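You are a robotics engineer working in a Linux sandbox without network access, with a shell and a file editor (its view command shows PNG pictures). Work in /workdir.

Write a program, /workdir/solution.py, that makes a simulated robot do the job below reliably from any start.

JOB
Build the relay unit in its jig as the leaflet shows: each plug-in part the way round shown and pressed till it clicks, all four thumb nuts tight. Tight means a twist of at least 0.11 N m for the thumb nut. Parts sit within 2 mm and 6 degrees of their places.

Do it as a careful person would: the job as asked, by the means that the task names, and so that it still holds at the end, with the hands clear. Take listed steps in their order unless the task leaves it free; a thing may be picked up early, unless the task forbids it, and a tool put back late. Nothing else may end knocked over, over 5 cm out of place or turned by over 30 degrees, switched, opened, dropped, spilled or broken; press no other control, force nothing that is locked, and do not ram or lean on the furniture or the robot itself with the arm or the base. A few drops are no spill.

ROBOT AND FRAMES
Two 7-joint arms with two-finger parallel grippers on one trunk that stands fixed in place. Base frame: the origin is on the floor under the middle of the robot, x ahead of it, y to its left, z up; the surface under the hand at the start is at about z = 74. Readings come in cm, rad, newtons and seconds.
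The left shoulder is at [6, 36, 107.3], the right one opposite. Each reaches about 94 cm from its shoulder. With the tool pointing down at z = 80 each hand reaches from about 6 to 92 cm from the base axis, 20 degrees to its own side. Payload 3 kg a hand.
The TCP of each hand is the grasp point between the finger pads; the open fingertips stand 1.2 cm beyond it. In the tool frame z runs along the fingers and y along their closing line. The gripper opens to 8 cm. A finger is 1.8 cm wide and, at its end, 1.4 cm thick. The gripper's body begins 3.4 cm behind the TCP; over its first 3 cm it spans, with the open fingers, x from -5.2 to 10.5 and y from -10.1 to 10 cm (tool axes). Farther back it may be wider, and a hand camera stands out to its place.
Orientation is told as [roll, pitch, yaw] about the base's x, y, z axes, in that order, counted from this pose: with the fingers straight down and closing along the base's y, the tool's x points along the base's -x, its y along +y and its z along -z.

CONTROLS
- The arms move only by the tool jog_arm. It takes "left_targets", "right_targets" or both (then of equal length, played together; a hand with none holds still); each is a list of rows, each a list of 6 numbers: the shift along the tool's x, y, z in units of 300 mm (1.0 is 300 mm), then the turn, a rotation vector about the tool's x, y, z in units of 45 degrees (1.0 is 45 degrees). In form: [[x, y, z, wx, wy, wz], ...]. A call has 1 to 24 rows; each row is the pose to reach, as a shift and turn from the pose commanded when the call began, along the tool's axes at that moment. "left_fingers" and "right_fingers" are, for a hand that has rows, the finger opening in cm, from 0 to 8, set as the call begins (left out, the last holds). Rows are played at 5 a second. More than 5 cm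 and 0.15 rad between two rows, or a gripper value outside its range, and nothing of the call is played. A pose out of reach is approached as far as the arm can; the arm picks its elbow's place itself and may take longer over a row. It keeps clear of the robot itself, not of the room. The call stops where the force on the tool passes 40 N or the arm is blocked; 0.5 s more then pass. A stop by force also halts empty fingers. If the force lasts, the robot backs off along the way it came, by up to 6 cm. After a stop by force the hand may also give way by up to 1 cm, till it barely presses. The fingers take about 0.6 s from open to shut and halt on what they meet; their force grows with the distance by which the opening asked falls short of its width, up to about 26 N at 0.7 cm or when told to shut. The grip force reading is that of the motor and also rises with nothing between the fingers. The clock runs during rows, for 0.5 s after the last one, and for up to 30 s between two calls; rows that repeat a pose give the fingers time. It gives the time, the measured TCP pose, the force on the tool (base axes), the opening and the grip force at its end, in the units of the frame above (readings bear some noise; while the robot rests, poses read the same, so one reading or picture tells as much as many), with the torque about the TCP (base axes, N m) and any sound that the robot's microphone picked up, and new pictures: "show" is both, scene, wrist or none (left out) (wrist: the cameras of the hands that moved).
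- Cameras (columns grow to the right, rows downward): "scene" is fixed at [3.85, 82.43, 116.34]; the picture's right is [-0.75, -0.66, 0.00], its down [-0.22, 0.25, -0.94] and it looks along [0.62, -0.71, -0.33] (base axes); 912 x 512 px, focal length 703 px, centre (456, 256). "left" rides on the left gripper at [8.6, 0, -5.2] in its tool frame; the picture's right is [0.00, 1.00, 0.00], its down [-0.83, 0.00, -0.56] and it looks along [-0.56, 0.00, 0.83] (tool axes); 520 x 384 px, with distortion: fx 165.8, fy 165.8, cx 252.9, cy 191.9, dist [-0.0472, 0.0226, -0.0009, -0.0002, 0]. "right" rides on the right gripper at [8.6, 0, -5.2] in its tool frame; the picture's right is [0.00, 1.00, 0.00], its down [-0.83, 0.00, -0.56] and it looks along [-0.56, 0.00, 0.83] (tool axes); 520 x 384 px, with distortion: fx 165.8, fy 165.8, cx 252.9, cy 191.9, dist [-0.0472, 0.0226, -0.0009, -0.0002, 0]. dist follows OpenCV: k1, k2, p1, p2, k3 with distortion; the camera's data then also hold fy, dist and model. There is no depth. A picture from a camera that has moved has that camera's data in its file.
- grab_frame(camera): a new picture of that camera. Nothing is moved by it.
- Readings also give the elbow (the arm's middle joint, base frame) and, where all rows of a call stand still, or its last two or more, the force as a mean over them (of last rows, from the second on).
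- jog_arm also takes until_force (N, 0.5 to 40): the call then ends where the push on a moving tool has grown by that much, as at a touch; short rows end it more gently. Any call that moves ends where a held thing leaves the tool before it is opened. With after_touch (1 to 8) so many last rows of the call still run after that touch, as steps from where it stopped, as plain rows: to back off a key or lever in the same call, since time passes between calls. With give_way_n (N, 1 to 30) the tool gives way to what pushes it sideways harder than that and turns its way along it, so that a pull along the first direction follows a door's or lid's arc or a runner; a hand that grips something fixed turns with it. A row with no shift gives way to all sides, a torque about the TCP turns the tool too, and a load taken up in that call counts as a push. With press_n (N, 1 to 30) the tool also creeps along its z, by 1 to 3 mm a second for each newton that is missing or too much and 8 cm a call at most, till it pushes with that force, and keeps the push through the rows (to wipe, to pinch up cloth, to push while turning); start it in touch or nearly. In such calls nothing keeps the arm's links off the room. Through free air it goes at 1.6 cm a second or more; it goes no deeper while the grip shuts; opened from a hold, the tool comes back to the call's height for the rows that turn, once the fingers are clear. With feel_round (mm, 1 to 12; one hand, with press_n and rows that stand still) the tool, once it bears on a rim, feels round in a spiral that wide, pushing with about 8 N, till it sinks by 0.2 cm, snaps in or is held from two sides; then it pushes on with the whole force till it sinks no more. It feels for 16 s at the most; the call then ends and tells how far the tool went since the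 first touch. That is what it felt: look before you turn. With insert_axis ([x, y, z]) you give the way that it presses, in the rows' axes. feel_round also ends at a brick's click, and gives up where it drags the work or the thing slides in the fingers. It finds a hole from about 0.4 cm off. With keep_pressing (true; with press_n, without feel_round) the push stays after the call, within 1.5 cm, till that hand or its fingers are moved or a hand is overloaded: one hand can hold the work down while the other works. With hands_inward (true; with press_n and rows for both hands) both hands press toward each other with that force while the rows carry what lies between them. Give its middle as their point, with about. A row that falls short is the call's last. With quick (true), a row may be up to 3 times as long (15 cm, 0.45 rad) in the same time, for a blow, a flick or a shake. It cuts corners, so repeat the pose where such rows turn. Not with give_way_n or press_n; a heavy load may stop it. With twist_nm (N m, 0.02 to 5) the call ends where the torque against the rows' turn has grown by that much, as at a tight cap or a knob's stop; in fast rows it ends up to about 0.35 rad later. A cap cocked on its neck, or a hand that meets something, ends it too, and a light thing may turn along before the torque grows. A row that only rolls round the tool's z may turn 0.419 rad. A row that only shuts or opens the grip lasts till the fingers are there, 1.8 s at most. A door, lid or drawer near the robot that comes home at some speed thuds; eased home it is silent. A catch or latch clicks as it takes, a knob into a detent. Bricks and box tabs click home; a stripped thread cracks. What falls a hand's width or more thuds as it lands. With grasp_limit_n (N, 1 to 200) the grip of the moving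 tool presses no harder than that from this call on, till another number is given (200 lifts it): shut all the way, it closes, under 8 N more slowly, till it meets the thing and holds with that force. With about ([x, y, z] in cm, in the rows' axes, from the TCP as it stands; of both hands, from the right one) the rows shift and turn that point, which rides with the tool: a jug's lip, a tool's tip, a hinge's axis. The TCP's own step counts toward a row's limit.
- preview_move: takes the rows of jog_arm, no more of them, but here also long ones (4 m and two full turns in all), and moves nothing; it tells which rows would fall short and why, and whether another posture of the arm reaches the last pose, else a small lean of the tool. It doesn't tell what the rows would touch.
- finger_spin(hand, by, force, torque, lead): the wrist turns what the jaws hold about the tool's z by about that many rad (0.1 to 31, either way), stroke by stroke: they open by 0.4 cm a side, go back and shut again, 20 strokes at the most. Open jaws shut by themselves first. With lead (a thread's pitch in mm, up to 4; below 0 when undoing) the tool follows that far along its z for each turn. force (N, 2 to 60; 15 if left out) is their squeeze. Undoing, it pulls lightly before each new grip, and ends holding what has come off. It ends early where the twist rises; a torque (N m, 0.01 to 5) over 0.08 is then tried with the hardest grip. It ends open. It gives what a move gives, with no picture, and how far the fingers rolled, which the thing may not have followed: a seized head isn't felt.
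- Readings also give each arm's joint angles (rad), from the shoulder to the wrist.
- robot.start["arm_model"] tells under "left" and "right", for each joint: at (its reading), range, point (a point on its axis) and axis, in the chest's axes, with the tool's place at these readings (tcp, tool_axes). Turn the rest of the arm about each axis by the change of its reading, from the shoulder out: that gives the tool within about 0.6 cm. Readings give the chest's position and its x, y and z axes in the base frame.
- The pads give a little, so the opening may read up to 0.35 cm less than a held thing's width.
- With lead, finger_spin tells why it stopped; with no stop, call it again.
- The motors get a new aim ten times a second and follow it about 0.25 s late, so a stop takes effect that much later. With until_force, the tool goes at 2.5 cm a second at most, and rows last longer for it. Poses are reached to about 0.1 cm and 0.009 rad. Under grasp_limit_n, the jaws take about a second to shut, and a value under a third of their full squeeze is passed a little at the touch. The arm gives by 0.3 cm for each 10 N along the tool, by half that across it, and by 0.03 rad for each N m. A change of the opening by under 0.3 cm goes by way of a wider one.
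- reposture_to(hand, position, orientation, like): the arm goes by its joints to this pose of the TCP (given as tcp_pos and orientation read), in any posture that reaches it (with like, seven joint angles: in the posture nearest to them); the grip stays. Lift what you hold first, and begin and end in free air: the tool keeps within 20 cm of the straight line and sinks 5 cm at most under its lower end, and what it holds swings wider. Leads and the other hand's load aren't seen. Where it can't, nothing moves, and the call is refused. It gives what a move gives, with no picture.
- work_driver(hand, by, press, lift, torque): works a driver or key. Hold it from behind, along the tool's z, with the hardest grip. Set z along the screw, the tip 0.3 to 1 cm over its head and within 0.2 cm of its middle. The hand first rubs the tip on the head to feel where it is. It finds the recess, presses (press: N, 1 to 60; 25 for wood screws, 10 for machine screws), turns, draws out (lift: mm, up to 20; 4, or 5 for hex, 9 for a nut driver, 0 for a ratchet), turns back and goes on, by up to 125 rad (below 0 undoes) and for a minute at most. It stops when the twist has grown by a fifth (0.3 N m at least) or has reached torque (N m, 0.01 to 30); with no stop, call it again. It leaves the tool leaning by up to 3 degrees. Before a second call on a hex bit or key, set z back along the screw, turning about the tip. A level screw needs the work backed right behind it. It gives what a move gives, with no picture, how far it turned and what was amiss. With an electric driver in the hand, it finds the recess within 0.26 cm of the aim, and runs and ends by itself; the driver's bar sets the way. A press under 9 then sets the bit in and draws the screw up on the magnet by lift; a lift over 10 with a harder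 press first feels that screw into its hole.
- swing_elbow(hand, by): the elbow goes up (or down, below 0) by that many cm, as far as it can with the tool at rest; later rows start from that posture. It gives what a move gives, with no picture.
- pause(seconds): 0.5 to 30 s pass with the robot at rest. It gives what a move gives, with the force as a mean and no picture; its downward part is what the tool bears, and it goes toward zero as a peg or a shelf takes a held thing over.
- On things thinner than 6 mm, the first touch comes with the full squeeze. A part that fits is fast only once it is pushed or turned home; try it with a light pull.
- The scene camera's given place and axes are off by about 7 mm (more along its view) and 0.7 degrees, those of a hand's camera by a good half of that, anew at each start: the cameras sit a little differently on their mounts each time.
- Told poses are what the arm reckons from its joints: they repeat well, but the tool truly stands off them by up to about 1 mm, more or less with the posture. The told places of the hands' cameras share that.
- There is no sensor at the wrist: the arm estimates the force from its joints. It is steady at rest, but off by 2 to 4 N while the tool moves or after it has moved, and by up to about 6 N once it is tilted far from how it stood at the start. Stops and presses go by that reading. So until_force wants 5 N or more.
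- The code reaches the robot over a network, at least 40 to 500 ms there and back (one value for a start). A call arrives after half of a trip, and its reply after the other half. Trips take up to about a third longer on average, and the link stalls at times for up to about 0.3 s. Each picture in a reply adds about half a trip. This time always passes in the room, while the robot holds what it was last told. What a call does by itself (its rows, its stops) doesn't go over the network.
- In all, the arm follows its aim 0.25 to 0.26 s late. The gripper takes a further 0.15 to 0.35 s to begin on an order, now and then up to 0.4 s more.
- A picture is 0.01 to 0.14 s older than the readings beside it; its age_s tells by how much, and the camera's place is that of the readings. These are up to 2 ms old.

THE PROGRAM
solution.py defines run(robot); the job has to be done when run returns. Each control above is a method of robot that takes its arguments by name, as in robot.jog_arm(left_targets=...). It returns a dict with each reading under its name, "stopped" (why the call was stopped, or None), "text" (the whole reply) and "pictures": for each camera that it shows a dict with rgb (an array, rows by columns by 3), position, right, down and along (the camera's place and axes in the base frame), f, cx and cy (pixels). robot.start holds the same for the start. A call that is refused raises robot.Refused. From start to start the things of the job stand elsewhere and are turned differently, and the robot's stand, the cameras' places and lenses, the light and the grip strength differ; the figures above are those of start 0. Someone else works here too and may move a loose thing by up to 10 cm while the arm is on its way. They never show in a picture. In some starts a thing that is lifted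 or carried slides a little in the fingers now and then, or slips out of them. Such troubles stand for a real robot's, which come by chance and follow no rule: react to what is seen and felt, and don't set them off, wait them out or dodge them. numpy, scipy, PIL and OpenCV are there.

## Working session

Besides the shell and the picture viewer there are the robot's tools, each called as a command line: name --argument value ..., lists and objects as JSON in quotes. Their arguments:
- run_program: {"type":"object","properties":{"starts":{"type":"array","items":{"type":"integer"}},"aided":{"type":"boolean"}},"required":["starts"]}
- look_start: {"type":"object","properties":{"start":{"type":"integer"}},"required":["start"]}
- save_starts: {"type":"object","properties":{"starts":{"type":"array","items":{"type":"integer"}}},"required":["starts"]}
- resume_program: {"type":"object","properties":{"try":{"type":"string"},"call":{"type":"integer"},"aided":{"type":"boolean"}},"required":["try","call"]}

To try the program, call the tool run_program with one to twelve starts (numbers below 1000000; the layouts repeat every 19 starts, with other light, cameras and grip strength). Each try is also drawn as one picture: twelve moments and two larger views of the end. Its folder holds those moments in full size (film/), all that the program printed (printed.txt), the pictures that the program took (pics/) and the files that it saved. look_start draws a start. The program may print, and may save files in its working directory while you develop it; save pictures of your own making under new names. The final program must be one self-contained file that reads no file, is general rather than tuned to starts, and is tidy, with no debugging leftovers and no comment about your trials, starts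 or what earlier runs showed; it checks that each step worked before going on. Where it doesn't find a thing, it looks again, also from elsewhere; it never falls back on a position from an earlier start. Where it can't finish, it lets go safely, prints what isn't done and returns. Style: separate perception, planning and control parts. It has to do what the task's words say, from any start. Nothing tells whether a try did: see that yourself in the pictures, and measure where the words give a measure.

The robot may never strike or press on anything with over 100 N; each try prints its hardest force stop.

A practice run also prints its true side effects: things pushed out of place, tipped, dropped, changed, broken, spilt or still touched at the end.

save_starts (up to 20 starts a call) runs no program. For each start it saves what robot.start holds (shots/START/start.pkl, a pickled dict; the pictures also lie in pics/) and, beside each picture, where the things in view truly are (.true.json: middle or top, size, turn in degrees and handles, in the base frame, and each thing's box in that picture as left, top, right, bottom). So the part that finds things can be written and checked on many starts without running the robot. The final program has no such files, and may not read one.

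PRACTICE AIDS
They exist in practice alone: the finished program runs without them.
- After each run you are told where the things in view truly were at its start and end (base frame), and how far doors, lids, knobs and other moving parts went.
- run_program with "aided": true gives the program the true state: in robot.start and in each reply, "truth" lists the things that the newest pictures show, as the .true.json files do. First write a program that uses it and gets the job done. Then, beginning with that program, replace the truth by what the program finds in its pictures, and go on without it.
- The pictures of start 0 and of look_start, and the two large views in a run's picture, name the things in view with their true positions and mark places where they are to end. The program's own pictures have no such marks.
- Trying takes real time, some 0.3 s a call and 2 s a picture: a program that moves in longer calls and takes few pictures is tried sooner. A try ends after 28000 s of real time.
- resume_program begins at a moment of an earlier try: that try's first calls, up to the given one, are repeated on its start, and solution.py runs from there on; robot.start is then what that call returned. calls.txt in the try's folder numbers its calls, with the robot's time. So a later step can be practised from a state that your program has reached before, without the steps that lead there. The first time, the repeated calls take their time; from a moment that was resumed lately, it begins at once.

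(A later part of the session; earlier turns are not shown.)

```bash
cd /workdir && ls && wc -l src/*.py && cat dev/x_pop.py && cat dev/mk.py && ls runs | tail -20
```

```text
backup
dev
pics
runs
shots
solution.py
src
start0
   251 src/a_geometry.py
   154 src/b_catalogue.py
   252 src/c_views.py
   340 src/d_finding.py
   125 src/e_scene.py
   161 src/f_planning.py
   352 src/g_grips.py
   167 src/h_control.py
   334 src/i_skills.py
   151 src/j_job.py
  2287 total

def fit_all(job,kind):
    if kind is not MAIN_BOARD: return
    sc=job.scene; hand=job.hands['left']; arm=hand.arm; arm.aim=arm.tool; S=arm.link.sounds; K={k.name:k for k in BUILD_ORDER}
    R0=pose(arm.tool[:3,:3]); T0=arm.tool
    def at(x,y,z): return shift(*carry(sc.jig,(x,y,z)))@R0
    def heard():
        s=' '.join(S).replace('heard:',''); S.clear(); return s
    def press(name,x,y,top):
        arm.move(shift(z=sc.jig[2,3]+8-arm.aim[2,3])@arm.aim); arm.move(at(x,y,8),opening=0); arm.move(at(x,y,SOCKET_FLOOR+top+1.2+.8)); heard()
        arm.feel(at(x,y,SOCKET_FLOOR+top+.7),9,.15); return '%s:%s(%.2f)'%(name,heard(),arm.tool[2,3]-sc.jig[2,3]-SOCKET_FLOOR-top-1.2)
    sets={'card':((3.6,-.8,3.17,.62),[('card',3.45,-.8,3.46),('conv',6.4,-.8,2.57)]),
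          'relay':((1.5,3.1,2.88,1.23),[('own',1.5,3.1,2.9),('l',-1.5,3.1,2.9),('r',4.5,3.1,2.9)]),
          'fuse':((-3.7,-.8,2.66,.84),[('red',-3.7,-.8,2.68),('yel',-6.4,-.8,2.68)])}
    arm.set_fingers(1.08); log('X first',heard()); log('X',[press(*p) for p in sets['card'][1]])
    for name,((x,y,top,w),P) in sets.items():
        for slack,off in [(s,o) for s in (.2,.32,.5) for o in (0,.1,-.1,.2,-.2)]+[(.7,0),(.9,0),(1.1,0),(1.3,0)][:4 if name!='relay' else 1]:
            z=SOCKET_FLOOR+top-.3
            arm.move(shift(z=sc.jig[2,3]+8-arm.aim[2,3])@arm.aim); arm.move(at(x,y,8),opening=w+.4); arm.move(at(x,y,z+1.8),settle=2)
            hit=arm.feel(at(x,y,z),8); a=heard()
            if hit and arm.tool[2,3]-sc.jig[2,3]-z>.5: log('X',name,'blocked',a); continue
            arm.set_fingers(0); b=heard(); F0=arm.reading('force'); arm.move(at(x+off,y,z)); c=heard(); F=arm.reading('force')-F0; p0=arm.tool[:3,3]
            arm.set_fingers(arm.opening+slack); d=heard(); ww=arm.opening; dp=arm.tool[:3,3]-p0; arm.move(arm.aim@shift(z=-3.5),1.0); e=heard()
            log('X',name,slack,off,'w',ww,'dF',F.round(1),'sprang',dp[:2],'down',a,'shut',b,'push',c,'open',d,'up',e,[press(*p) for p in P] if a+b+c+d+e else '')
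Job.fit_all=fit_all
"""usage: mk.py [until=KIND] [state=runs/X:call] [extra=file]"""
import sys,glob,base64
c=dict(a.split('=') for a in sys.argv[1:])
if 'state' in c:
    r,n=c['state'].split(':'); c['call']=int(n); c['state']=base64.b64encode(open('/workdir/runs/%s/v/state%s.pkl'%(r,n),'rb').read()).decode()
s=''.join(open(f).read() for f in sorted(glob.glob('/workdir/src/*.py')))+'\nCONFIG=%r\n'%c+open('/workdir/dev/hook.py').read()+(open(c['extra']).read() if 'extra' in c else '')
compile(s,'solution.py','exec'); open('/workdir/solution.py','w').write(s)
018_start24
018_start27
018_start28
019_start21
019_start25
019_start26
019_start29
019_start30
019_start31
019_start32
019_start33
020_start31
020_start34
020_start38
020_start39
020_start42
020_start46
020_start47
020_start51
021_start31
```

```bash
cd /workdir && cat src/h_control.py
```

```text
# =============================================================================================
# Control
# =============================================================================================

ROW_UNITS = np.array([30, 30, 30, np.pi / 4, np.pi / 4, np.pi / 4])
MOST_ROWS = 24
USUAL_JOINTS = [-0.5, -0.3, 0.0, 2.5, 0.0, 0.9, -0.5]
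NUT_TORQUE, THREAD_LEAD = 0.16, 0.8


class Setback(Exception):
    """A step did not go as planned; it may be tried again after a fresh look."""


class NoWay(Setback):
    """An arm can't get to where it was sent."""


class DeadEnd(Setback):
    """A setback that another try is unlikely to mend."""


class Link:
    """The calls to the robot, its newest readings, and the sounds that it has heard."""

    def __init__(self, robot):
        self.robot, self.readings, self.sounds = robot, dict(robot.start), []

    def call(self, control, **arguments):
        try:
            reply = getattr(self.robot, control)(**arguments)
        except self.robot.Refused as refusal:
            raise Setback(f'{control} was refused: {refusal}') from refusal
        self.readings.update(reply)
        self.sounds += [line for line in reply['text'].splitlines() if line.startswith('heard')]
        return reply


class Arm:
    """Moves one hand to poses in the base frame. Its bias makes it agree with the other arm."""

    def __init__(self, link, side):
        self.link, self.side = link, side
        self.reach, self.bias = Reach(side, link.readings), np.zeros(3)
        self.aim = self.tool

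    def reading(self, name):
        return np.array(self.link.readings[f'{self.side}_{name}'])

    @property
    def tool(self):
        rotation = Rotation.from_euler('xyz', self.reading('orientation')).as_matrix()
        return pose(rotation, self.reading('tcp_pos') + self.bias) @ DOWN

    @property
    def opening(self):
        return float(self.reading('gripper_width'))

    def add_bias(self, offset):
        self.bias, self.aim = self.bias + offset, shift(*offset) @ self.aim

    def play(self, poses, opening=None, **options):
        """One call through the poses; keeps track of the pose that the robot is commanded to."""
        rows = [(step_between(self.aim, each) / ROW_UNITS).tolist() for each in poses]
        if opening is not None:
            options[f'{self.side}_fingers'] = float(np.clip(opening, 0, 8))
        reply = self.link.call('jog_arm', **{f'{self.side}_targets': rows}, **options)
        miss = step_between(poses[-1], self.tool)
        if reply['stopped'] or 'press_n' in options or length(miss[:3]) > 0.5 or length(miss[3:]) > 0.03:
            self.aim = self.tool
        else:
            drift = min(1.0, 0.25 + separation(self.aim, poses[-1])[0] / 25)
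            self.aim = poses[-1] @ from_step(miss * np.repeat([drift, 0.3], 3))
        return reply

    def follow(self, poses, opening=None, settle=1):
        """Moves through the poses, and raises if the hand doesn't get there."""
        poses = [*poses, *[poses[-1]] * settle]
        for first in range(0, len(poses), MOST_ROWS):
            batch = poses[first:first + MOST_ROWS]
            reply = self.play(batch, opening)
            distance, angle = separation(self.tool, batch[-1])
            if reply['stopped']:
                raise Setback(reply['stopped'])
            if distance > 0.9 or angle > 3:
                raise NoWay(f'the {self.side} hand fell short')

    def line(self, goal, stride):
        step = step_between(self.aim, goal)
        count = int(np.ceil(max(length(step[:3]) / stride, length(step[3:]) / 0.1, 1)))
        return [self.aim @ from_step(step * (k + 1) / count) for k in range(count)]

    def move(self, goal, stride=1.5, opening=None, settle=1):
        self.follow(self.line(goal, stride), opening, settle)

    def travel(self, corners, stride, opening=None):
        """Follows a route, setting off and arriving gently."""
        steps = [corners[0], *along_path(corners, stride, 0.13)]
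        if len(steps) > 2:
            steps = [steps[0], 0.6 * steps[0] + 0.4 * steps[1], *steps[1:-1],
                     0.4 * steps[-2] + 0.6 * steps[-1], steps[-1]]
        self.follow([from_coordinates(values) for values in steps[1:] or steps], opening, settle=2)

    def can_travel(self, corners):
        """Asks the robot whether the arm, from its present posture, can follow a route."""
        steps, rows = along_path(corners, 2, 0.08) or corners, [np.zeros(6)]
        for index in np.unique(np.linspace(0, len(steps) - 1, MOST_ROWS).round().astype(int)):
            step = step_between(self.aim, from_coordinates(steps[index]))
            long_way = np.r_[step[:3], step[3:] - 2 * np.pi * unit(step[3:])]
            rows.append(min((step, long_way), key=lambda row: length(row - rows[-1])))
        reply = self.link.call('preview_move', **{f'{self.side}_targets': (rows[1:] / ROW_UNITS).tolist()})
        return 'fall short' not in reply['text']

    def is_contorted(self):
        return abs(self.reading('joint angles')[[2, 4]]).max() > 0.7

    def raise_elbow(self):
        self.link.call('swing_elbow', hand=self.side, by=20)
        self.aim = self.tool

    def unwind_to(self, tool):
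        """Goes to a pose by the joints, into the usual posture with the elbow up."""
        orientation = Rotation.from_matrix((tool @ DOWN)[:3, :3]).as_euler('xyz')
        self.link.call('reposture_to', hand=self.side, position=(tool[:3, 3] - self.bias).tolist(),
                       orientation=orientation.tolist(), like=USUAL_JOINTS)
        self.aim = self.tool

    def swing_to(self, goal):
        """Goes straight to a pose through air that is known to be free."""
        self.travel([self.reach.coordinates(tool) for tool in (self.aim, goal)], 4.5)

    def set_fingers(self, opening, **options):
        self.play([self.aim], opening, **options)

    def feel(self, goal, force, stride=0.3):
        """Moves towards a pose till something pushes back; tells whether something did."""
        poses = self.line(goal, stride)
        return any(self.play(poses[first:first + MOST_ROWS], until_force=force)['stopped']
                   for first in range(0, len(poses), MOST_ROWS))

    def feel_round(self, force):
        """Presses down and feels round for the hole under what the hand holds."""
        self.play([self.aim] * 3, press_n=force, feel_round=4, insert_axis=(-self.aim[2, :3]).tolist())

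    def spin(self, angle):
        """Turns a nut on by up to so many rad; tells whether it got tight."""
        reply = self.link.call('finger_spin', hand=self.side, by=angle, force=15, torque=NUT_TORQUE, lead=THREAD_LEAD)
        self.aim = self.tool
        return 'torque' in (reply['stopped'] or '')


class Camera:
    """Takes pictures with one hand's camera."""

    def __init__(self, arm):
        self.arm, self.mount, self.offsets, self.gains = arm, np.eye(4), [], np.ones(3, np.float32)

    def look(self, scene=None):
        arm = self.arm
        picture = arm.link.call('grab_frame', camera=arm.side)['pictures'][arm.side]
        self.offsets.append(picture['position'] + arm.bias - (arm.tool @ HAND_CAMERA)[:3, 3])
        view = View(picture, arm.side, arm.opening, np.mean(self.offsets, 0) - arm.bias, self.mount)
        if scene:
            view.gains = self.gains = mat_gains(view, scene.bench, scene.things(), self.gains)
        return view
```

```bash
cd /workdir && cat src/i_skills.py
```

```text
def rest_pose(arm):
    return shift(38, 58 * arm.reach.sign, 102) @ DOWN


class Hand:
    """An arm and its camera at work in the scene, keeping clear of what is in it."""

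    def __init__(self, camera, scene):
        self.arm, self.camera, self.scene = camera.arm, camera, scene
        self.part, self.held = None, None

    def clearance(self, *more):
        return Clearance(self.arm.reach, [*self.scene.things(self.part), *more])

    def try_to_go(self, goal, opening=None, low=False, then=()):
        """Takes a free way to a pose from which the arm can go on to the poses in then, if there is one.

        Unless low, the way also passes over any loose part whose place is not known.
        """
        arm, clearance, widest = self.arm, self.clearance(), max(opening or 0, self.arm.opening)
        if widest > arm.opening + 0.1 and clearance.of_fingers(arm.aim, widest) < 0.5:
            arm.move(shift(z=4) @ arm.aim)
        load = self.part and Bulk([(self.part.kind.shape, self.held)])
        floor = 0 if low else self.scene.clutter_top
        for route in itertools.islice(clearance.routes(arm.aim, goal, opening or widest, load, floor), 4):
            if arm.can_travel([*route, *map(arm.reach.coordinates, then)]):
                arm.travel(route, 4.5 if load is None else 1.8 if self.part.kind.is_plate else 3.0, opening)
                return True
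        return False

    def go(self, goal, opening=None, low=False, then=()):
        """Goes to a pose; where the arm's posture is in the way, it mends that first."""
        if self.try_to_go(goal, opening, low, then):
            return
        if self.part:
            self.arm.raise_elbow()
        else:
            self.park()
        if not self.try_to_go(goal, opening, False, then):
            raise NoWay(f'the {self.arm.side} hand finds no free way')

    def park(self):
        arm, rest = self.arm, rest_pose(self.arm)
        if separation(arm.aim, rest)[0] > 2 and not self.try_to_go(rest):
            with contextlib.suppress(Setback):
                arm.move(shift(z=rest[2, 3] - arm.aim[2, 3]) @ arm.aim, 3)
            arm.unwind_to(rest)
        if arm.is_contorted():
            with contextlib.suppress(Setback):
                arm.unwind_to(rest)

    def look(self):
        return self.camera.look(self.scene)

    def look_at(self, point, distance, yaw, pitch):
        """A picture of a point from about the wished direction, or None if the camera can't get there."""
        clutter = BENCH_TOP, shift(z=self.scene.clutter_top - 1 - self.scene.bench[2, 3]) @ self.scene.bench
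        viewpoints = itertools.islice(self.clearance(clutter).viewpoints(point, distance, yaw, pitch), 5)
        return self.look() if any(self.try_to_go(tool, 8.0) for tool in viewpoints) else None

    def look_round(self, point, distance):
        """Pictures of a point from three sides."""
        views = [self.look_at(point, distance, -self.arm.reach.sign * yaw, pitch)
                 for yaw, pitch in ((-30, 10), (30, 32), (110, 10))]
        return [view for view in views if view]

    def aim_for(self, tool, view):
        """The command that brings the tool to a pose, allowing for how far it stood off at the picture."""
        return tool @ inverse(view.tool) @ self.arm.aim

    def holds(self):
        return self.arm.opening > 0.3

    def check_hold(self):
        if not self.holds():
            raise Setback(f'the {self.part.kind.name} slipped out of the fingers')

    def look_at_load(self):
        """Takes a picture and finds in it how the part sits in the fingers."""
        self.check_hold()
        view = self.look()
        fit = fit_in_hand(view, self.part.kind, self.held, self.scene.things(self.part))
        self.held = fit.pose if fit.support > 0.4 else self.held
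        self.part.pose = view.tool @ self.held
        return view

    def let_go(self, depth=1.5):
        """Opens just enough to free the part, and draws back from it."""
        arm = self.arm
        if self.part:
            self.part.pose, self.part = usual_twin(self.part.kind, arm.tool @ self.held), None
        arm.set_fingers(arm.opening + RELEASE_SLACK + 0.05)
        arm.move(arm.aim @ shift(z=-depth - 2), 1.0, settle=2)

    def put_down_here(self):
        """Lowers the held part, if there is one, onto whatever is under it, and lets go."""
        if self.part:
            self.arm.feel(shift(z=self.scene.bench[2, 3] - self.arm.aim[2, 3]) @ self.arm.aim, 5)
            self.let_go()


class Handling:
    """Carries out one transfer, and checks each of its steps."""

    def __init__(self, hand, transfer):
        self.hand, self.arm, self.scene, self.transfer = hand, hand.arm, hand.scene, transfer
        self.part, self.kind, self.grip = transfer.part, transfer.part.kind, transfer.grip
        self.origin, self.working_at = self.part.pose, None

    def judge(self):
        return GripJudge(self.arm.reach, self.scene, self.part)

    def opening(self):
        return self.judge().opening_for(self.part.pose @ self.grip.tool, self.grip.width)

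    def run(self):
        self.working_at = self.origin @ self.grip.tool
        self.reach_round(self.close_look())
        stud = self.kind is THUMB_NUT and self.scene.seat_under(self.part)
        if stud:
            self.tighten()
            self.check_seated(nearest_twin(self.kind, self.scene.jig @ shift(*stud), self.part.pose), stud)
            return
        self.grasp()
        if self.transfer.seat is None:
            self.set_down(self.transfer.goal)
        else:
            self.check_seated(self.fit(), self.transfer.seat)

    def hover(self, side_looks):
        """Comes to just over the part, with pictures from some places beside that and, last, from there."""
        hand, tool = self.hand, self.part.pose @ self.grip.tool
        opening, clearance = self.opening(), hand.clearance()
        above, views = tool @ shift(z=-self.grip.depth - 2), []
        for offset in ((-7, 0, 0), (-3, 6, 0), (-3, -6, 0), (0, 6, -4), (0, -6, -4), (-5, 0, -5)):
            beside = shift(z=3) @ above @ shift(*offset)
            if (len(views) < side_looks and clearance.of_all(beside, opening) > 1.0
                    and hand.try_to_go(beside, opening, bool(views))):
                views.append(hand.look())
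        hand.go(above, opening, bool(views), then=[tool])
        return [*views, hand.look()]

    def close_look(self):
        """Hovers over the part and makes sure of its pose. Gives the picture taken from there."""
        part = self.part
        for side_looks in (1, 3) if lean(part.pose) < 4 else (3,):
            part.pose = self.origin
            views = self.hover(side_looks)
            quality = self.scene.confirm(views, part)
            if not 0.3 < quality < CERTAIN:
                break
        if quality < LIKELY or self.scene.lacks(views[-1], part):
            self.scene.lose(part)
            raise Setback(f'the {self.kind.name} is no longer where it was')
        self.origin = part.pose = self.workable_pose(nearest_twin(self.kind, part.pose, self.origin))
        if self.transfer.seat and self.kind.marks and mark_contrast(views, self.kind, part.pose, ()) < 0.1:
            raise Setback(f'the marks on the {self.kind.name} do not show')
        return views[-1]

    def workable_pose(self, seen):
        """A pose that agrees with the one seen, as far as pictures can tell, and leaves room for the grip."""
        grip, middle = self.grip, shift(*self.kind.shape.middle)
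        x, y, _ = ((seen - self.origin) @ middle)[:3, 3]
        swing = turn_about((self.origin @ middle)[:3, 3], Z, heading((seen @ inverse(self.origin))[:, 0]))
        if np.less(separation(self.origin @ grip.tool, seen @ grip.tool), (1.0, 12)).all():
            for place in (seen, shift(x, y) @ swing @ self.origin, self.origin):
                if (np.less(separation(place @ middle, seen @ middle), (0.18, 6)).all()
                        and np.isfinite(self.judge().pick_cost(place @ grip.tool, grip.width, slack=0.06))):
                    return place
        raise Setback(f'the {self.kind.name} lies otherwise than it seemed')

    def reach_round(self, view):
        """Brings the open fingers down round the part."""
        arm, grip = self.arm, self.grip
        target = self.hand.aim_for(self.part.pose @ grip.tool, view)
        arm.move(target @ shift(z=-grip.depth - 0.6), opening=self.opening())
        if arm.feel(target, 8) and separation(arm.tool, target)[0] > 0.25:
            arm.move(target @ shift(z=-grip.depth - 2))
            self.scene.doubt(self.part.middle)
            raise Setback(f'the fingers met something beside the {self.kind.name}')

    def grasp(self):
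        hand, arm, grip = self.hand, self.arm, self.grip
        self.part.views = ()
        arm.set_fingers(0)
        is_as_planned = min(0.78 * grip.width, grip.width - 0.45) < arm.opening < grip.width + 0.3
        if not hand.holds() or grip.is_square and not is_as_planned:
            arm.set_fingers(max(arm.opening, grip.width))
            hand.let_go(grip.depth)
            self.scene.lose(self.part)
            raise Setback(f'the fingers did not close squarely on the {self.kind.name}')
        miss = step_between(arm.tool, self.part.pose @ grip.tool)
        hand.part, hand.held = self.part, from_step(miss * [1, 0, 1, 0, 1, 0]) @ inverse(grip.tool)
        hand.held[1, 3] -= carry(hand.held, self.kind.handle.centre)[1]
        self.lift()
        hand.check_hold()

    def lift(self):
        self.part.pose = self.arm.tool @ self.hand.held
        self.arm.move(shift(z=lift_for(self.scene, self.part)) @ self.arm.aim, 0.9)

    def set_down(self, goal):
        """Lowers the held part onto the bench and lets go of it."""
        hand, arm = self.hand, self.arm
        tool, ground = goal @ inverse(hand.held), Bulk([(self.kind.shape, goal)]).low[2]
        self.working_at = tool
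        hand.go(shift(z=2.5) @ tool, then=[tool])
        view = hand.look_at_load() if self.grip.is_square else hand.look()
        too_low = ground - Bulk([(self.kind.shape, tool @ hand.held)]).low[2]
        target = hand.aim_for(tool, view)
        arm.move(shift(z=max(too_low, 0) + (0.6 if self.grip.is_square else 1.2)) @ target, 1.0)
        arm.feel(shift(z=-0.25) @ target, 5, 0.1)
        hand.let_go(self.grip.depth)
        self.part.pose = shift(*self.part.middle[:2], ground) @ on_level(self.kind, levelled(self.part.pose))

    def line_up(self):
        """Brings the part to just above its socket or stud. Gives the seat's pose and the command for it."""
        hand, part = self.hand, self.part
        for height in (0.5, 0.25):
            view = hand.look_at_load()
            goal = nearest_twin(self.kind, self.scene.seat_pose([view], part, self.transfer.seat), part.pose)
            tool = goal @ inverse(hand.held)
            if not np.isfinite(self.judge().put_cost(tool, self.arm.opening, slack=0.2)):
                raise Setback(f'the {self.kind.name} has slid too far in the fingers')
            target = hand.aim_for(tool, view)
            above = shift(z=self.arm.aim[2, 3] - target[2, 3]) @ target
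            if separation(above, self.arm.aim)[0] > 0.3:
                self.arm.move(above, 1.0)
            self.arm.move(shift(z=self.kind.entry + height) @ target, 1.0, settle=2)
        return goal, target

    def height_over(self, goal):
        return (self.arm.tool @ self.hand.held)[2, 3] - goal[2, 3]

    def press_home(self, goal, target):
        """Pushes the part down into its seat; tells whether it got there."""
        arm, sounds = self.arm, self.arm.link.sounds
        sounds.clear()

        def is_home():
            return any('snap' in sound or 'click' in sound for sound in sounds) if self.kind.clicks \
                else self.height_over(goal) < 0.2

        arm.feel(shift(z=max(self.kind.entry - 1.2, -0.5)) @ target, 6, 0.15)
        if self.kind.entry - 1.0 > self.height_over(goal) > 0.2:
            arm.feel(shift(z=-0.3) @ target, 7)
        if not is_home():
            self.hand.check_hold()
            arm.feel_round(18 if self.kind.clicks else 5)
        return is_home()

    def start_nut(self, goal, target):
        """Sets the nut on the tip of its stud; tells whether it sank onto it."""
        self.arm.feel(target, 5, 0.12)
        self.hand.check_hold()
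        if self.height_over(goal) > self.kind.entry - 0.1:
            self.arm.feel_round(4)
        if self.height_over(goal) < 0.15:
            raise DeadEnd('the thumb nut does not meet the thread')
        return self.height_over(goal) < self.kind.entry - 0.1

    def tighten(self):
        self.hand.part = None
        try:
            is_tight = any(self.arm.spin(18) for _ in range(4))
        finally:
            self.hand.let_go(self.grip.depth)
        if not is_tight:
            raise DeadEnd('the thumb nut did not get tight')

    def fit(self):
        """Puts the held part into its seat and lets go of it. Gives the seat's pose."""
        hand, kind = self.hand, self.kind
        height = kind.entry + (2.8 if kind.clicks else 2)
        tool = self.working_at = self.transfer.goal @ inverse(hand.held)
        hand.go(shift(z=height) @ tool, then=[tool])
        for _ in range(3):
            goal, target = self.line_up()
            if kind is THUMB_NUT and self.start_nut(goal, target):
                self.tighten()
                return goal
            if kind is not THUMB_NUT and self.press_home(goal, target):
                hand.let_go(self.grip.depth)
                return goal
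            self.arm.move(shift(z=target[2, 3] + height - self.arm.aim[2, 3]) @ self.arm.aim, 0.7, settle=2)
        raise Setback(f'the {kind.name} does not go into its seat')

    def check_seated(self, goal, seat):
        """Counts the part as fitted if it clicked home, or if the pictures show it in its seat."""
        self.part.pose = goal
        if not (self.kind.clicks or self.scene.shows([self.hand.look()], self.part)
                or self.scene.shows(self.hand.look_round(self.part.middle, 16), self.part)):
            self.scene.lose(self.part)
            raise Setback(f'the {self.kind.name} does not show in its seat')
        self.scene.mark_fitted(self.part, seat)

    def resting_places(self):
        """Poses on the bench in which the held part can be left, the most useful first."""
        planner = TransferPlanner([self.arm.reach], self.scene, self.part)
        grip = Grip(inverse(self.hand.held), self.arm.opening, self.grip.depth, 0)
        for place in (*[self.transfer.goal] * 3, self.origin, self.origin, DOWN @ self.hand.held):
            _, goal, _ = planner.set_down(self.judge(), grip, on_level(self.kind, place), for_good=True)
            if goal is not None:
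                yield goal
        yield self.origin

    def take_stock(self, setback):
        """Notes a mishap, and the loss of the part if it has left the fingers. Tells whether it is still held."""
        hand = self.hand
        self.scene.mishaps.append((self.arm.side, self.working_at, MOST_MISHAPS if isinstance(setback, NoWay) else 1))
        if hand.part:
            self.arm.set_fingers(0)
            self.part.pose = self.arm.tool @ hand.held
            if not hand.holds():
                hand.part = None
                self.scene.lose(self.part, self.origin)
        return hand.part is not None

    def recover(self, setback):
        """Frees the hand after a setback, by standing a part that it still holds on the bench."""
        if not self.take_stock(setback):
            return
        with contextlib.suppress(Setback):
            self.lift()
        for goal in self.resting_places():
            try:
                self.set_down(goal)
                return
            except Setback as another:
                if not self.take_stock(another):
                    return
        self.hand.put_down_here()
```

```bash
cd /workdir && cat src/j_job.py
```

```text
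# =============================================================================================
# The job
# =============================================================================================

TABLE_HEIGHT = 74.0
MOST_MOVES, MOST_DEAD_ENDS = 30, 4
OVERVIEWS = [shift(56, 10, 106) @ turn(Y, 15) @ DOWN, shift(60, -4, 104) @ turn(Y, 22) @ DOWN,
             shift(58, 22, 110) @ turn(Z, -30) @ turn(Y, 10) @ DOWN]
# For the right hand, and mirrored for the left: point on the bench, distance, yaw and pitch of the tool.
JIG_SHOTS = [(0, 0, 22, 0, -5), (0, 4, 22, 130, 20), (0, 3, 22, -50, 25)]
BENCH_SHOTS = [(8, -22, 26, 40, 30), (32, -18, 26, 100, 20), (30, 20, 26, 0, 15), (42, 2, 26, 20, 25)]
CLOSER_SHOTS = [(x, y, 19, yaw, 25) for x, ys, yaw in (
    (4, (-28, -14, 0, 12), 70), (18, (26, 12, -4, -20, -32), -20), (32, (-28, -12, 4, 20), 60), (46, (24, 6, -12, -28), 0))
    for y in ys]


class Job:
    """Finds the things, and fits one kind of part after another."""

    def __init__(self, robot):
        link = Link(robot)
        self.cameras = {side: Camera(Arm(link, side)) for side in ('left', 'right')}
        self.scene, self.hands = None, {}

    def hand(self, side):
        """The hand of one side, with the other one out of its way."""
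        for other in self.hands.values():
            if other.arm.side != side:
                other.park()
        return self.hands[side]

    def find_workplace(self):
        """Finds the jig and the leaflet from high above. Gives the picture that shows them."""
        camera, other = self.cameras['left'], self.cameras['right'].arm
        other.swing_to(rest_pose(other))
        for tool in OVERVIEWS:
            camera.arm.swing_to(tool)
            view = camera.look()
            fit = find_jig([view], TABLE_HEIGHT)
            if fit.support > LIKELY:
                self.scene = Scene(fit.pose)
                view.gains = mat_gains(view, self.scene.bench, self.scene.things(), view.gains)
                self.scene.leaflet = find_leaflet([view], self.scene.bench, [])
                self.hands = {side: Hand(each, self.scene) for side, each in self.cameras.items()}
                return view
        raise Setback('the jig is nowhere to be seen')

    def shoot(self, side, shots):
        hand = self.hand(side)
        mirror = -hand.arm.reach.sign
        views = [hand.look_at(carry(self.scene.bench, (mirror * x, y, 1)), distance, mirror * yaw, pitch)
                 for x, y, distance, yaw, pitch in shots]
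        return [view for view in views if view]

    def survey(self):
        """Looks over the whole bench, sets both cameras true on the jig, and finds the parts."""
        overview = self.find_workplace()
        views = [overview, *(view for side in self.hands for view in self.shoot(side, JIG_SHOTS + BENCH_SHOTS))]
        jigs = {}
        for side, camera in self.cameras.items():
            camera.mount, jigs[side] = calibrate([view for view in views if view.side == side], self.scene.jig)
        self.scene.anchor(np.mean(list(jigs.values()), 0))
        for side, camera in self.cameras.items():
            camera.arm.add_bias(self.scene.jig[:3, 3] - jigs[side][:3, 3])
        for view in views:
            view.move_by(self.cameras[view.side].arm.bias)
        self.scene.leaflet = find_leaflet([overview], self.scene.bench, [])
        self.scene.discover(views)

    def look_round(self, point, distance):
        return self.hand('left' if point[1] > 0 else 'right').look_round(point, distance)

    def make_sure(self, parts):
        """Takes a closer look at parts that were found anew."""
        for part in parts:
            self.scene.confirm(self.look_round(part.middle, 11 + part.kind.shape.radius), part)

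    def search(self, kind):
        """Looks for parts where they were lost and then, for those needed now, on the unit and all over the bench."""
        scene = self.scene
        places, scene.lost = [*scene.lost, (kind, carry(scene.jig, 2 * Z))], []
        for distance, (wanted, point) in itertools.product((20, 15, 28), places):
            if scene.missing(wanted):
                self.make_sure(scene.discover(self.look_round(point, distance), point))
        for shots, side in itertools.product((JIG_SHOTS + BENCH_SHOTS, CLOSER_SHOTS), self.hands):
            if scene.missing(kind):
                self.make_sure(scene.discover(self.shoot(side, shots)))

    def advance(self, kind):
        """Makes one move towards fitting a part of this kind."""
        scene = self.scene
        self.empty_hands()
        self.search(kind)
        transfer = plan_transfer(scene, [hand.arm.reach for hand in self.hands.values()], scene.loose(kind))
        if transfer is None:
            for part in scene.loose(kind):
                scene.lose(part)
            scene.mishaps.clear()
            raise DeadEnd(f'no {kind.name} is found where it can be taken')
        handling = Handling(self.hand(transfer.side), transfer)
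        try:
            handling.run()
        except Setback as setback:
            handling.recover(setback)
            raise

    def fit_one(self, kind):
        count, dead_ends = len(self.scene.fitted(kind)), 0
        for _ in range(MOST_MOVES):
            try:
                self.advance(kind)
            except Setback as setback:
                print(f'Setback: {setback}.')
                dead_ends += isinstance(setback, DeadEnd)
            if len(self.scene.fitted(kind)) > count:
                return
            if dead_ends == MOST_DEAD_ENDS:
                break
        raise Setback(f'a {kind.name} could not be fitted')

    def fit_all(self, kind):
        while self.scene.open_seats(kind):
            self.fit_one(kind)

    def left_to_do(self):
        counts = {kind.name: len(self.scene.open_seats(kind) if self.scene else kind.seats) for kind in BUILD_ORDER}
        return ', '.join(f'{count} x {name}' for name, count in counts.items() if count)

    def empty_hands(self):
        for hand in self.hands.values():
            hand.put_down_here()

    def stand_clear(self):
        for step in (self.empty_hands, *(hand.park for hand in self.hands.values())):
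            with contextlib.suppress(Setback):
                step()


def run(robot):
    job = Job(robot)
    try:
        job.survey()
        for kind in BUILD_ORDER:
            job.fit_all(kind)
        print('The relay unit is built.')
    except Setback as setback:
        print(f'Stopped: {setback}. Not fitted: {job.left_to_do()}.')
    finally:
        job.stand_clear()
```

```bash
cd /workdir && cat src/g_grips.py
```

```text
FINGERTIP, RELEASE_SLACK = 1.2, 0.4
# Places of the fingertips on a handle: how deep they reach, and how far beside its middle.
FEW_PLACES = tuple(itertools.product((1.5, 1.2, 0.9, 0.75, 0.6, 0.4), (0, -0.4, 0.4, -0.8, 0.8, -1.2, 1.2)))
ALL_PLACES = tuple(itertools.product(np.arange(30, -16, -1) / 20, np.arange(-8, 9) / 5))
MOST_MISHAPS = 3
NOWHERE = np.inf, None, None
PAD_POINTS = np.array([(x, 0, 0.33 + z) for x in spread(0.8, 0.2) for z in spread(0.87, 0.1)])


@dataclass(eq=False)
class Grip:
    """A way to hold a part: the tool's pose in the part's frame, and how deep the fingers reach."""
    tool: np.ndarray
    width: float
    depth: float
    cost: float
    is_square: bool = True


@dataclass
class Transfer:
    """A plan to take a part to its seat or, with no seat, to a spot where it is easier to grip."""
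    side: str
    part: Part
    grip: Grip
    goal: np.ndarray
    cost: float
    seat: tuple = None


def grip_yaws(kind):
    return range(0, 360, 15 if kind.is_round else 90)


@functools.lru_cache(None)
def grips(kind, yaw, pitch, places=FEW_PLACES):
    """The ways to hold a part's handle from one direction, the firmest first."""
    if kind.is_round and yaw:
        return [replace(grip, tool=turn(Z, yaw) @ grip.tool) for grip in grips(kind, 0, pitch, places)]
    half = kind.handle.half[[1, 0, 2] if yaw % 180 == 90 else [0, 1, 2]]
    handle, facing, result = shift(*kind.handle.centre) @ turn(Z, yaw), turn(Y, pitch) @ DOWN, []
    surface = (half / np.maximum(abs(facing[:3, 2]), 1e-6)).min()
    for depth, aside in places:
        local = facing @ shift(aside, 0, depth - surface - FINGERTIP)
        pad = abs(carry(local, PAD_POINTS))
        contact = np.mean((pad < half).all(1) * (4 * (pad[:, 0] < 0.2) if kind.is_round else 1))
        off_axis = aside and (kind.is_plate or kind.is_round and abs(np.cos(np.radians(pitch))) > 0.8)
        if contact > 0.06 and depth <= 2 * surface + 0.01 and not off_axis:
            result.append(Grip(handle @ local, 2 * half[1], max(depth, 0.4), 0.8 / contact + abs(aside)))
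    if kind.is_plate:
        plate = Bulk([(Shape([solid for solid in kind.shape.solids if solid is not kind.handle], 50), shift())])
        result = [grip for grip in result if finger_bulk(round(grip.width + 1.4, 1)).gap(grip.tool, plate) > 0.18]
    return sorted(result, key=lambda grip: grip.cost)


def rough_grips(part, reach):
    """Grips of any sort, also askew or off centre, that can fetch a part from a tight or far place."""
    kind, cell = part.kind, 0.2
    body = Bulk([(Shape([kind.handle], 50) if kind.is_plate else kind.shape, shift())])
    points = np.array(list(itertools.product(*(np.linspace(low, high, int((high - low) / 0.14) + 2)
                                               for low, high in zip(body.low, body.high)))))
    points = carry(part.pose, points[body.distances(points).min(0) < 0.01])
    square = heading(min(part.pose[:3, 2::-1].T, key=lambda axis: round(abs(axis[2]), 1)))
    for yaw, pitch in itertools.product(range(0, 360, 15), range(-56, 57, 8)):
        frame = shift(*points.mean(0)) @ turn(Z, square + yaw) @ turn(Y, pitch) @ DOWN
        local = carry(inverse(frame), points)
        places = itertools.product((1.5, 1.1, 0.8, 0.55), (0, -0.6, 0.6, -1.2, 1.2, -1.8, 1.8))
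        for depth, aside in places if reach.posture(frame @ shift(z=-2)).is_feasible() else ():
            tip = local[:, 2].min() + depth
            band = local[(abs(local[:, 0] - aside) < 0.95) & (local[:, 2] < tip)]
            contact = len(np.unique(np.floor(band[:, ::2] / cell) @ (1, 100))) * cell ** 2 / 3.5
            for sweep in () if contact < 0.18 else (0,) if aside else (0, -1, 1, -2, 2):
                low, high = band[:, 1].min(), band[:, 1].max()
                tool = frame @ shift(aside, (low + high) / 2 + sweep, tip - FINGERTIP)
                cost = 0.8 / contact + abs(aside) + 2 * abs(sweep) + abs(pitch) / 15 + abs(wrapped(4 * yaw)) / 40
                if high - low + 2 * abs(sweep) < 7.5:
                    yield Grip(inverse(part.pose) @ tool, high - low + 2 * abs(sweep), depth, cost, False)


def clears_level(tool, opening, level):
    """Whether the whole hand stays above a level."""
    return ((HAND_BULK.points @ tool[2, :3]).min() + tool[2, 3] > level + 0.4
            and (finger_bulk(round(opening, 1)).points @ tool[2, :3]).min() + tool[2, 3] > level + 0.12)


def on_level(kind, place):
    """The pose, turned like place, in which a part touches the level z = 0 over the origin."""
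    rotation = pose(place[:3, :3])
    x, y, _ = carry(rotation, kind.shape.middle)
    return shift(-x, -y, -Bulk([(kind.shape, rotation)]).low[2]) @ rotation


@functools.lru_cache(None)
def turning_grips(kind, upwards):
    """The grips that can turn a part that lies with this axis upwards a quarter towards upright.

    The hand leans one way to take the part and the other way to set it down. Each grip comes with
    the part's pose at the set-down; a nut, too flat for the whole quarter, tips the rest by itself.
    """
    on_head, result = upwards[2] < 0, []
    yaws = [yaw for yaw in grip_yaws(kind) if abs(turn(Z, yaw)[:3, 1] @ upwards) < 0.1 and yaw % 30 == 0]
    for yaw, sign in itertools.product(yaws, SIDES):
        def tilted(degrees):
            return on_level(kind, turn(Y, -sign * (degrees + 90 * on_head)) @ turn(Z, -yaw))

        lying, options = tilted(90), []
        for short, pitch in itertools.product((0, 8, 16) if kind is THUMB_NUT else (0,), range(30, 61, 3)):
            rest = tilted(short)
            workable = (grip for grip in grips(kind, yaw, sign * (pitch + 90 * on_head), ALL_PLACES)
                        if all(clears_level(place @ grip.tool, grip.width, 0) for place in (lying, rest)))
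            options += [(replace(grip, cost=grip.cost + short / 8 + abs(pitch - 45) / 20), rest)
                        for grip in itertools.islice(workable, int(lying[2, :3] @ upwards > 0.9))]
        result += sorted(options, key=lambda option: option[0].cost)[:3]
    return [(grip, rest) for grip, rest in result if all(grip.cost < other.cost + 3 for other, _ in result)]


def lift_for(scene, part):
    """How far to lift a part when it is taken; one among the studs has to come right off them."""
    low = Bulk([part.placed]).low[2]
    is_over_jig = (abs(carry(inverse(scene.jig), part.middle)[:2]) < JIG.high[:2]).all()
    return max(scene.jig[2, 3] + STUD_HEIGHT + 0.7 - low, 2) if is_over_jig else 3.5


def remembering(function):
    """Keeps a function's results for the poses, its first argument, that it has been asked about."""
    results = {}

    def remembered(place, *more):
        key = (*place.round(3).ravel(), *more)
        if key not in results:
            results[key] = function(place, *more)
        return results[key]
    return remembered


class GripJudge:
    """Tells how awkward poses of one hand are among the things; inf where it lacks room or reach."""

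    def __init__(self, reach, scene, *without):
        self.reach, self.scene, self.clearance = reach, scene, Clearance(reach, scene.things(*without))

    def arm_cost(self, tool, slack=0.0):
        room = np.inf
        for each in (tool, tool @ shift(z=-3.5), shift(z=4) @ tool):
            room = min(room, self.clearance.of_arm(each, 1.2))
            if room < 0.25 - slack:
                return np.inf
        near = 2 + lean(tool @ DOWN) / 5, 25
        mishaps = sum(weight for side, place, weight in self.scene.mishaps
                      if side == self.reach.side and np.less(separation(place, tool), near).all())
        strain = 2 * ramp(room, 1.2, 0.25) + self.reach.posture(tool).strain
        return strain + 3 * mishaps if mishaps < MOST_MISHAPS else np.inf

    def finger_room(self, tool, opening):
        if clears_level(tool, opening, self.scene.bench[2, 3] - 0.25) and self.reach.posture(tool).is_feasible():
            return min(self.clearance.of_fingers(tool @ shift(z=-back), opening, 0.6) for back in (0, 1.5))
        return -1.0

    def opening_for(self, tool, width):
        """The widest handy opening with which to come down round a part."""
        enough = min(self.finger_room(tool, width + 0.5) - 0.03, 0.25)
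        slack = next((each for each in (1.4, 0.9) if self.finger_room(tool, width + each) > enough), 0.5)
        return min(width + slack, 8.0)

    def pick_cost(self, tool, width, slack=0.0):
        room = self.finger_room(tool, width + 0.5)
        cost = self.arm_cost(tool, slack) + ramp(room, 0.35, 0.1) if room > 0.1 - slack else np.inf
        return cost + ramp(self.opening_for(tool, width) - width, 1.4, 0.5) if np.isfinite(cost) else cost

    def put_cost(self, tool, width, slack=0.0):
        room = self.finger_room(tool, width + RELEASE_SLACK)
        return self.arm_cost(tool, slack) + ramp(room, 0.4, 0.1) if room > 0.08 - slack else np.inf


class TransferPlanner:
    """Works out how to take one part, and bring it to a seat or set it down somewhere else."""

    def __init__(self, reaches, scene, part, ignore=()):
        self.scene, self.part, self.kind = scene, part, part.kind
        self.judges = [GripJudge(reach, scene, part, *ignore) for reach in reaches]
        self.seat_cost, self.onward_cost = remembering(self.seat_cost), remembering(self.onward_cost)

    def cheapest(self, choices, destination, limit, patience=6):
        """The best of each arm's first workable choices; each is a grip and more to find its destination."""
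        best = None
        for judge in self.judges:
            workable, far_side = 0, ramp(-judge.reach.sign * self.part.middle[1], -10, 30)
            for grip, *more in sorted(choices(judge), key=lambda choice: choice[0].cost):
                if grip.cost + far_side >= limit or workable >= (patience if best else 5 * patience):
                    break
                cost = grip.cost + far_side + judge.pick_cost(self.part.pose @ grip.tool, grip.width)
                workable += np.isfinite(cost)
                extra, goal, seat = destination(judge, grip, *more) if cost < limit else NOWHERE
                if cost + extra < limit and self.has_way(judge, grip, goal, seat):
                    best = Transfer(judge.reach.side, self.part, grip, goal, cost + extra, seat)
                    limit = best.cost - 0.05
        return best

    def has_way(self, judge, grip, goal, seat):
        """Whether the arm can carry the part to its goal."""
        ends = [shift(z=rise) @ place @ grip.tool for rise, place in (
            (lift_for(self.scene, self.part), self.part.pose), (2.5 + self.kind.entry * bool(seat), goal))]
        load = Bulk([(self.kind.shape, inverse(grip.tool))])
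        return any(judge.clearance.routes(*ends, grip.width, load, self.scene.clutter_top))

    def seat_grips(self):
        most_lean = 0 if self.kind is THUMB_NUT else 40 if self.kind.is_plate else 20
        return sorted((replace(grip, cost=grip.cost + abs(pitch) / 5)
                       for pitch in range(-most_lean, most_lean + 1, 10) for yaw in grip_yaws(self.kind)
                       for grip in grips(self.kind, yaw, pitch) if grip.cost < 2.6), key=lambda grip: grip.cost)

    def seat_cost(self, tool, judge, width):
        passed = ([tool @ turn(Z, roll) for roll in (-60, 60)] if self.kind is THUMB_NUT
                  else [shift(z=self.kind.entry) @ tool])
        cost = judge.put_cost(tool, width)
        return cost + sum(map(judge.arm_cost, passed)) / 2 if np.isfinite(cost) else cost

    def best_seat(self, judge, grip):
        spins = range(0, 360, 15 if self.kind.is_round else 180 if self.kind.symmetries else 360)
        goals = [(self.scene.jig @ shift(*seat) @ turn(Z, spin), seat)
                 for seat in self.scene.open_seats(self.kind) for spin in spins]
        return min(((self.seat_cost(goal @ grip.tool, judge, grip.width), goal, seat) for goal, seat in goals),
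                   key=lambda option: option[0])

    def seating_holds(self):
        """For each arm and each heading of the hand, the best grip with which it gets the part into a seat."""
        holds = {}
        for grip, judge in itertools.product(self.seat_grips, self.judges):
            key = judge, round(heading(grip.tool[:3, 1])) % 360
            if key[1] % 90 == 0 and key not in holds and np.isfinite(self.best_seat(judge, grip)[0]):
                holds[key] = judge, grip
        return list(holds.values())

    def turning_holds(self, judge, place):
        return [(grip, rest) for grip, rest in turning_grips(self.kind, upward_axis(place))
                if judge.reach.posture(place @ grip.tool).is_easy]

    def onward_cost(self, place):
        """How awkward it is to take the part from a pose for the next step towards its seat."""
        holds = self.seating_holds if lean(place) < 45 else [
            (judge, grip) for judge in self.judges for grip, _ in self.turning_holds(judge, place)]
        holds = sorted(holds, key=lambda hold: hold[0].reach.posture(place @ hold[1].tool).strain)
        costs = (judge.pick_cost(place @ grip.tool, grip.width) for judge, grip in holds)
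        return next(filter(np.isfinite, costs), np.inf)

    def free_spots(self):
        """Points on the bench in front of the jig that have room for the part, and how unhandy each is."""
        radius = self.kind.shape.radius
        places = np.array([(x, y, 0) for x in range(-39, 43, 3) for y in range(-31, -11, 3)], float)
        places = places[places[:, 1] - radius > BENCH_FRONT]
        spots = carry(self.scene.bench, places)
        room = Bulk(self.scene.things(self.part)[1:]).distances(spots + 0.3 * Z).min(0) - radius
        costs = length(places - (0, -19, 0)) / 12 + np.maximum(3 - room, 0)
        return [(spots[k], costs[k] - costs.min()) for k in np.argsort(costs) if room[k] > 0.3]

    def set_down(self, judge, grip, rest, for_good=False):
        """A free pose on the bench for the part, turned like rest but for its heading, and what it costs.

        Unless it is left there for good, the next step towards its seat must be possible from there.
        """
        rest, best, tried = turn(Z, -heading((rest @ grip.tool)[:3, 1])) @ rest, NOWHERE, 0
        for (spot, cost), yaw in itertools.product(self.free_spots, range(0, 360, 30)):
            if cost > best[0] - 0.2 or tried > (250 if best is NOWHERE else 25):
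                break
            goal = shift(*spot) @ turn(Z, yaw) @ rest
            posture = judge.reach.posture(goal @ grip.tool)
            if posture.is_easy and cost + posture.strain < best[0] - 0.2:
                cost += 0 if for_good else self.onward_cost(
                    shift(*spot) @ on_level(self.kind, usual_twin(self.kind, levelled(goal))))
                tried += np.isfinite(cost)
                cost += judge.put_cost(goal @ grip.tool, grip.width) if cost < best[0] else 0
                best = (cost, goal, None) if cost < best[0] else best
        return best

    def to_seat(self, limit):
        """The best transfer straight to an open seat, if one costs less than the limit."""
        choices = [(grip,) for grip in self.seat_grips if lean(self.part.pose) < 50]
        return self.cheapest(lambda judge: choices, self.best_seat, limit, 40)

    def to_upright(self, limit, for_good=False):
        """The best transfer that stands the part upright in the open; one on its head is laid on its side."""
        kind, place = self.kind, self.part.pose

        def choices(judge):
            if upward_axis(place)[2] < 1:
                yield from self.turning_holds(judge, place)
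            for yaw, pitch in itertools.product(grip_yaws(kind), range(-54, 55, 6)) if lean(place) < 60 else ():
                facing = place @ turn(Z, yaw) @ turn(Y, pitch)
                cost = (lean(facing) + abs(pitch)) / 30 + 6 * abs(facing[2, 1])
                yield from ((replace(grip, cost=grip.cost + cost), upright) for grip in grips(kind, yaw, pitch)
                            if lean(facing) < 62 and clears_level(upright @ grip.tool, grip.width, 0))

        upright = on_level(kind, shift())
        return self.cheapest(choices, functools.partial(self.set_down, for_good=for_good), limit)

    def to_open(self, limit, for_good=False):
        """The best transfer that lays the part in the open, on the side that it lies on."""
        rest = on_level(self.kind, levelled(self.part.pose))

        def choices(judge):
            return [(grip, rest) for grip in rough_grips(self.part, judge.reach)
                    if clears_level(rest @ grip.tool, grip.width, 0)]

        return self.cheapest(choices, functools.partial(self.set_down, for_good=for_good), limit)


ONWARD = TransferPlanner.to_seat, TransferPlanner.to_upright, TransferPlanner.to_open
ASIDE = [functools.partial(method, for_good=True) for method in ONWARD[1:]]


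def in_the_way(scene, part, place):
    """The loose parts that a part would meet between a pose and 6 cm above it."""
    bulk = Bulk([(part.kind.shape, shift())])
    return [other for other in scene.loose() if other is not part and length(other.middle - place[:3, 3]) < 24
            and any(bulk.gap(shift(z=rise) @ place, Bulk([other.placed]), 0.5) < -0.03
                    for rise in np.arange(0.5, 6, 0.35))]


def plan_transfer(scene, reaches, parts):
    """The next move towards fitting one of these loose parts, or None. It may move another part aside."""
    def first_possible(movers, methods, ignore=()):
        planners = [TransferPlanner(reaches, scene, part, ignore) for part in movers]
        for method in methods:
            best = None
            for planner in planners:
                if method not in ONWARD[1:] or planner.seating_holds:
                    best = method(planner, best.cost if best else np.inf) or best
            if best:
                return best
        return None

    transfer = first_possible(parts, ONWARD)
    if transfer:
        blocking = [other for place in (transfer.part.pose, transfer.goal)
                    for other in in_the_way(scene, transfer.part, place)]
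        return first_possible(blocking, ASIDE) or transfer
    if not parts:
        return None
    places = [*(part.middle for part in parts), *carry(scene.jig, scene.open_seats(parts[0].kind))]
    near = {other: Bulk([other.placed]).distances(places).min() for other in scene.loose()}
    blocking = [other for other in sorted(near, key=near.get, reverse=True) if near[other] < 13]
    if not first_possible(parts, ONWARD, blocking):
        return None
    for other in list(blocking):
        if first_possible(parts, ONWARD, [each for each in blocking if each is not other]):
            blocking.remove(other)
    return first_possible(blocking, ASIDE)
```

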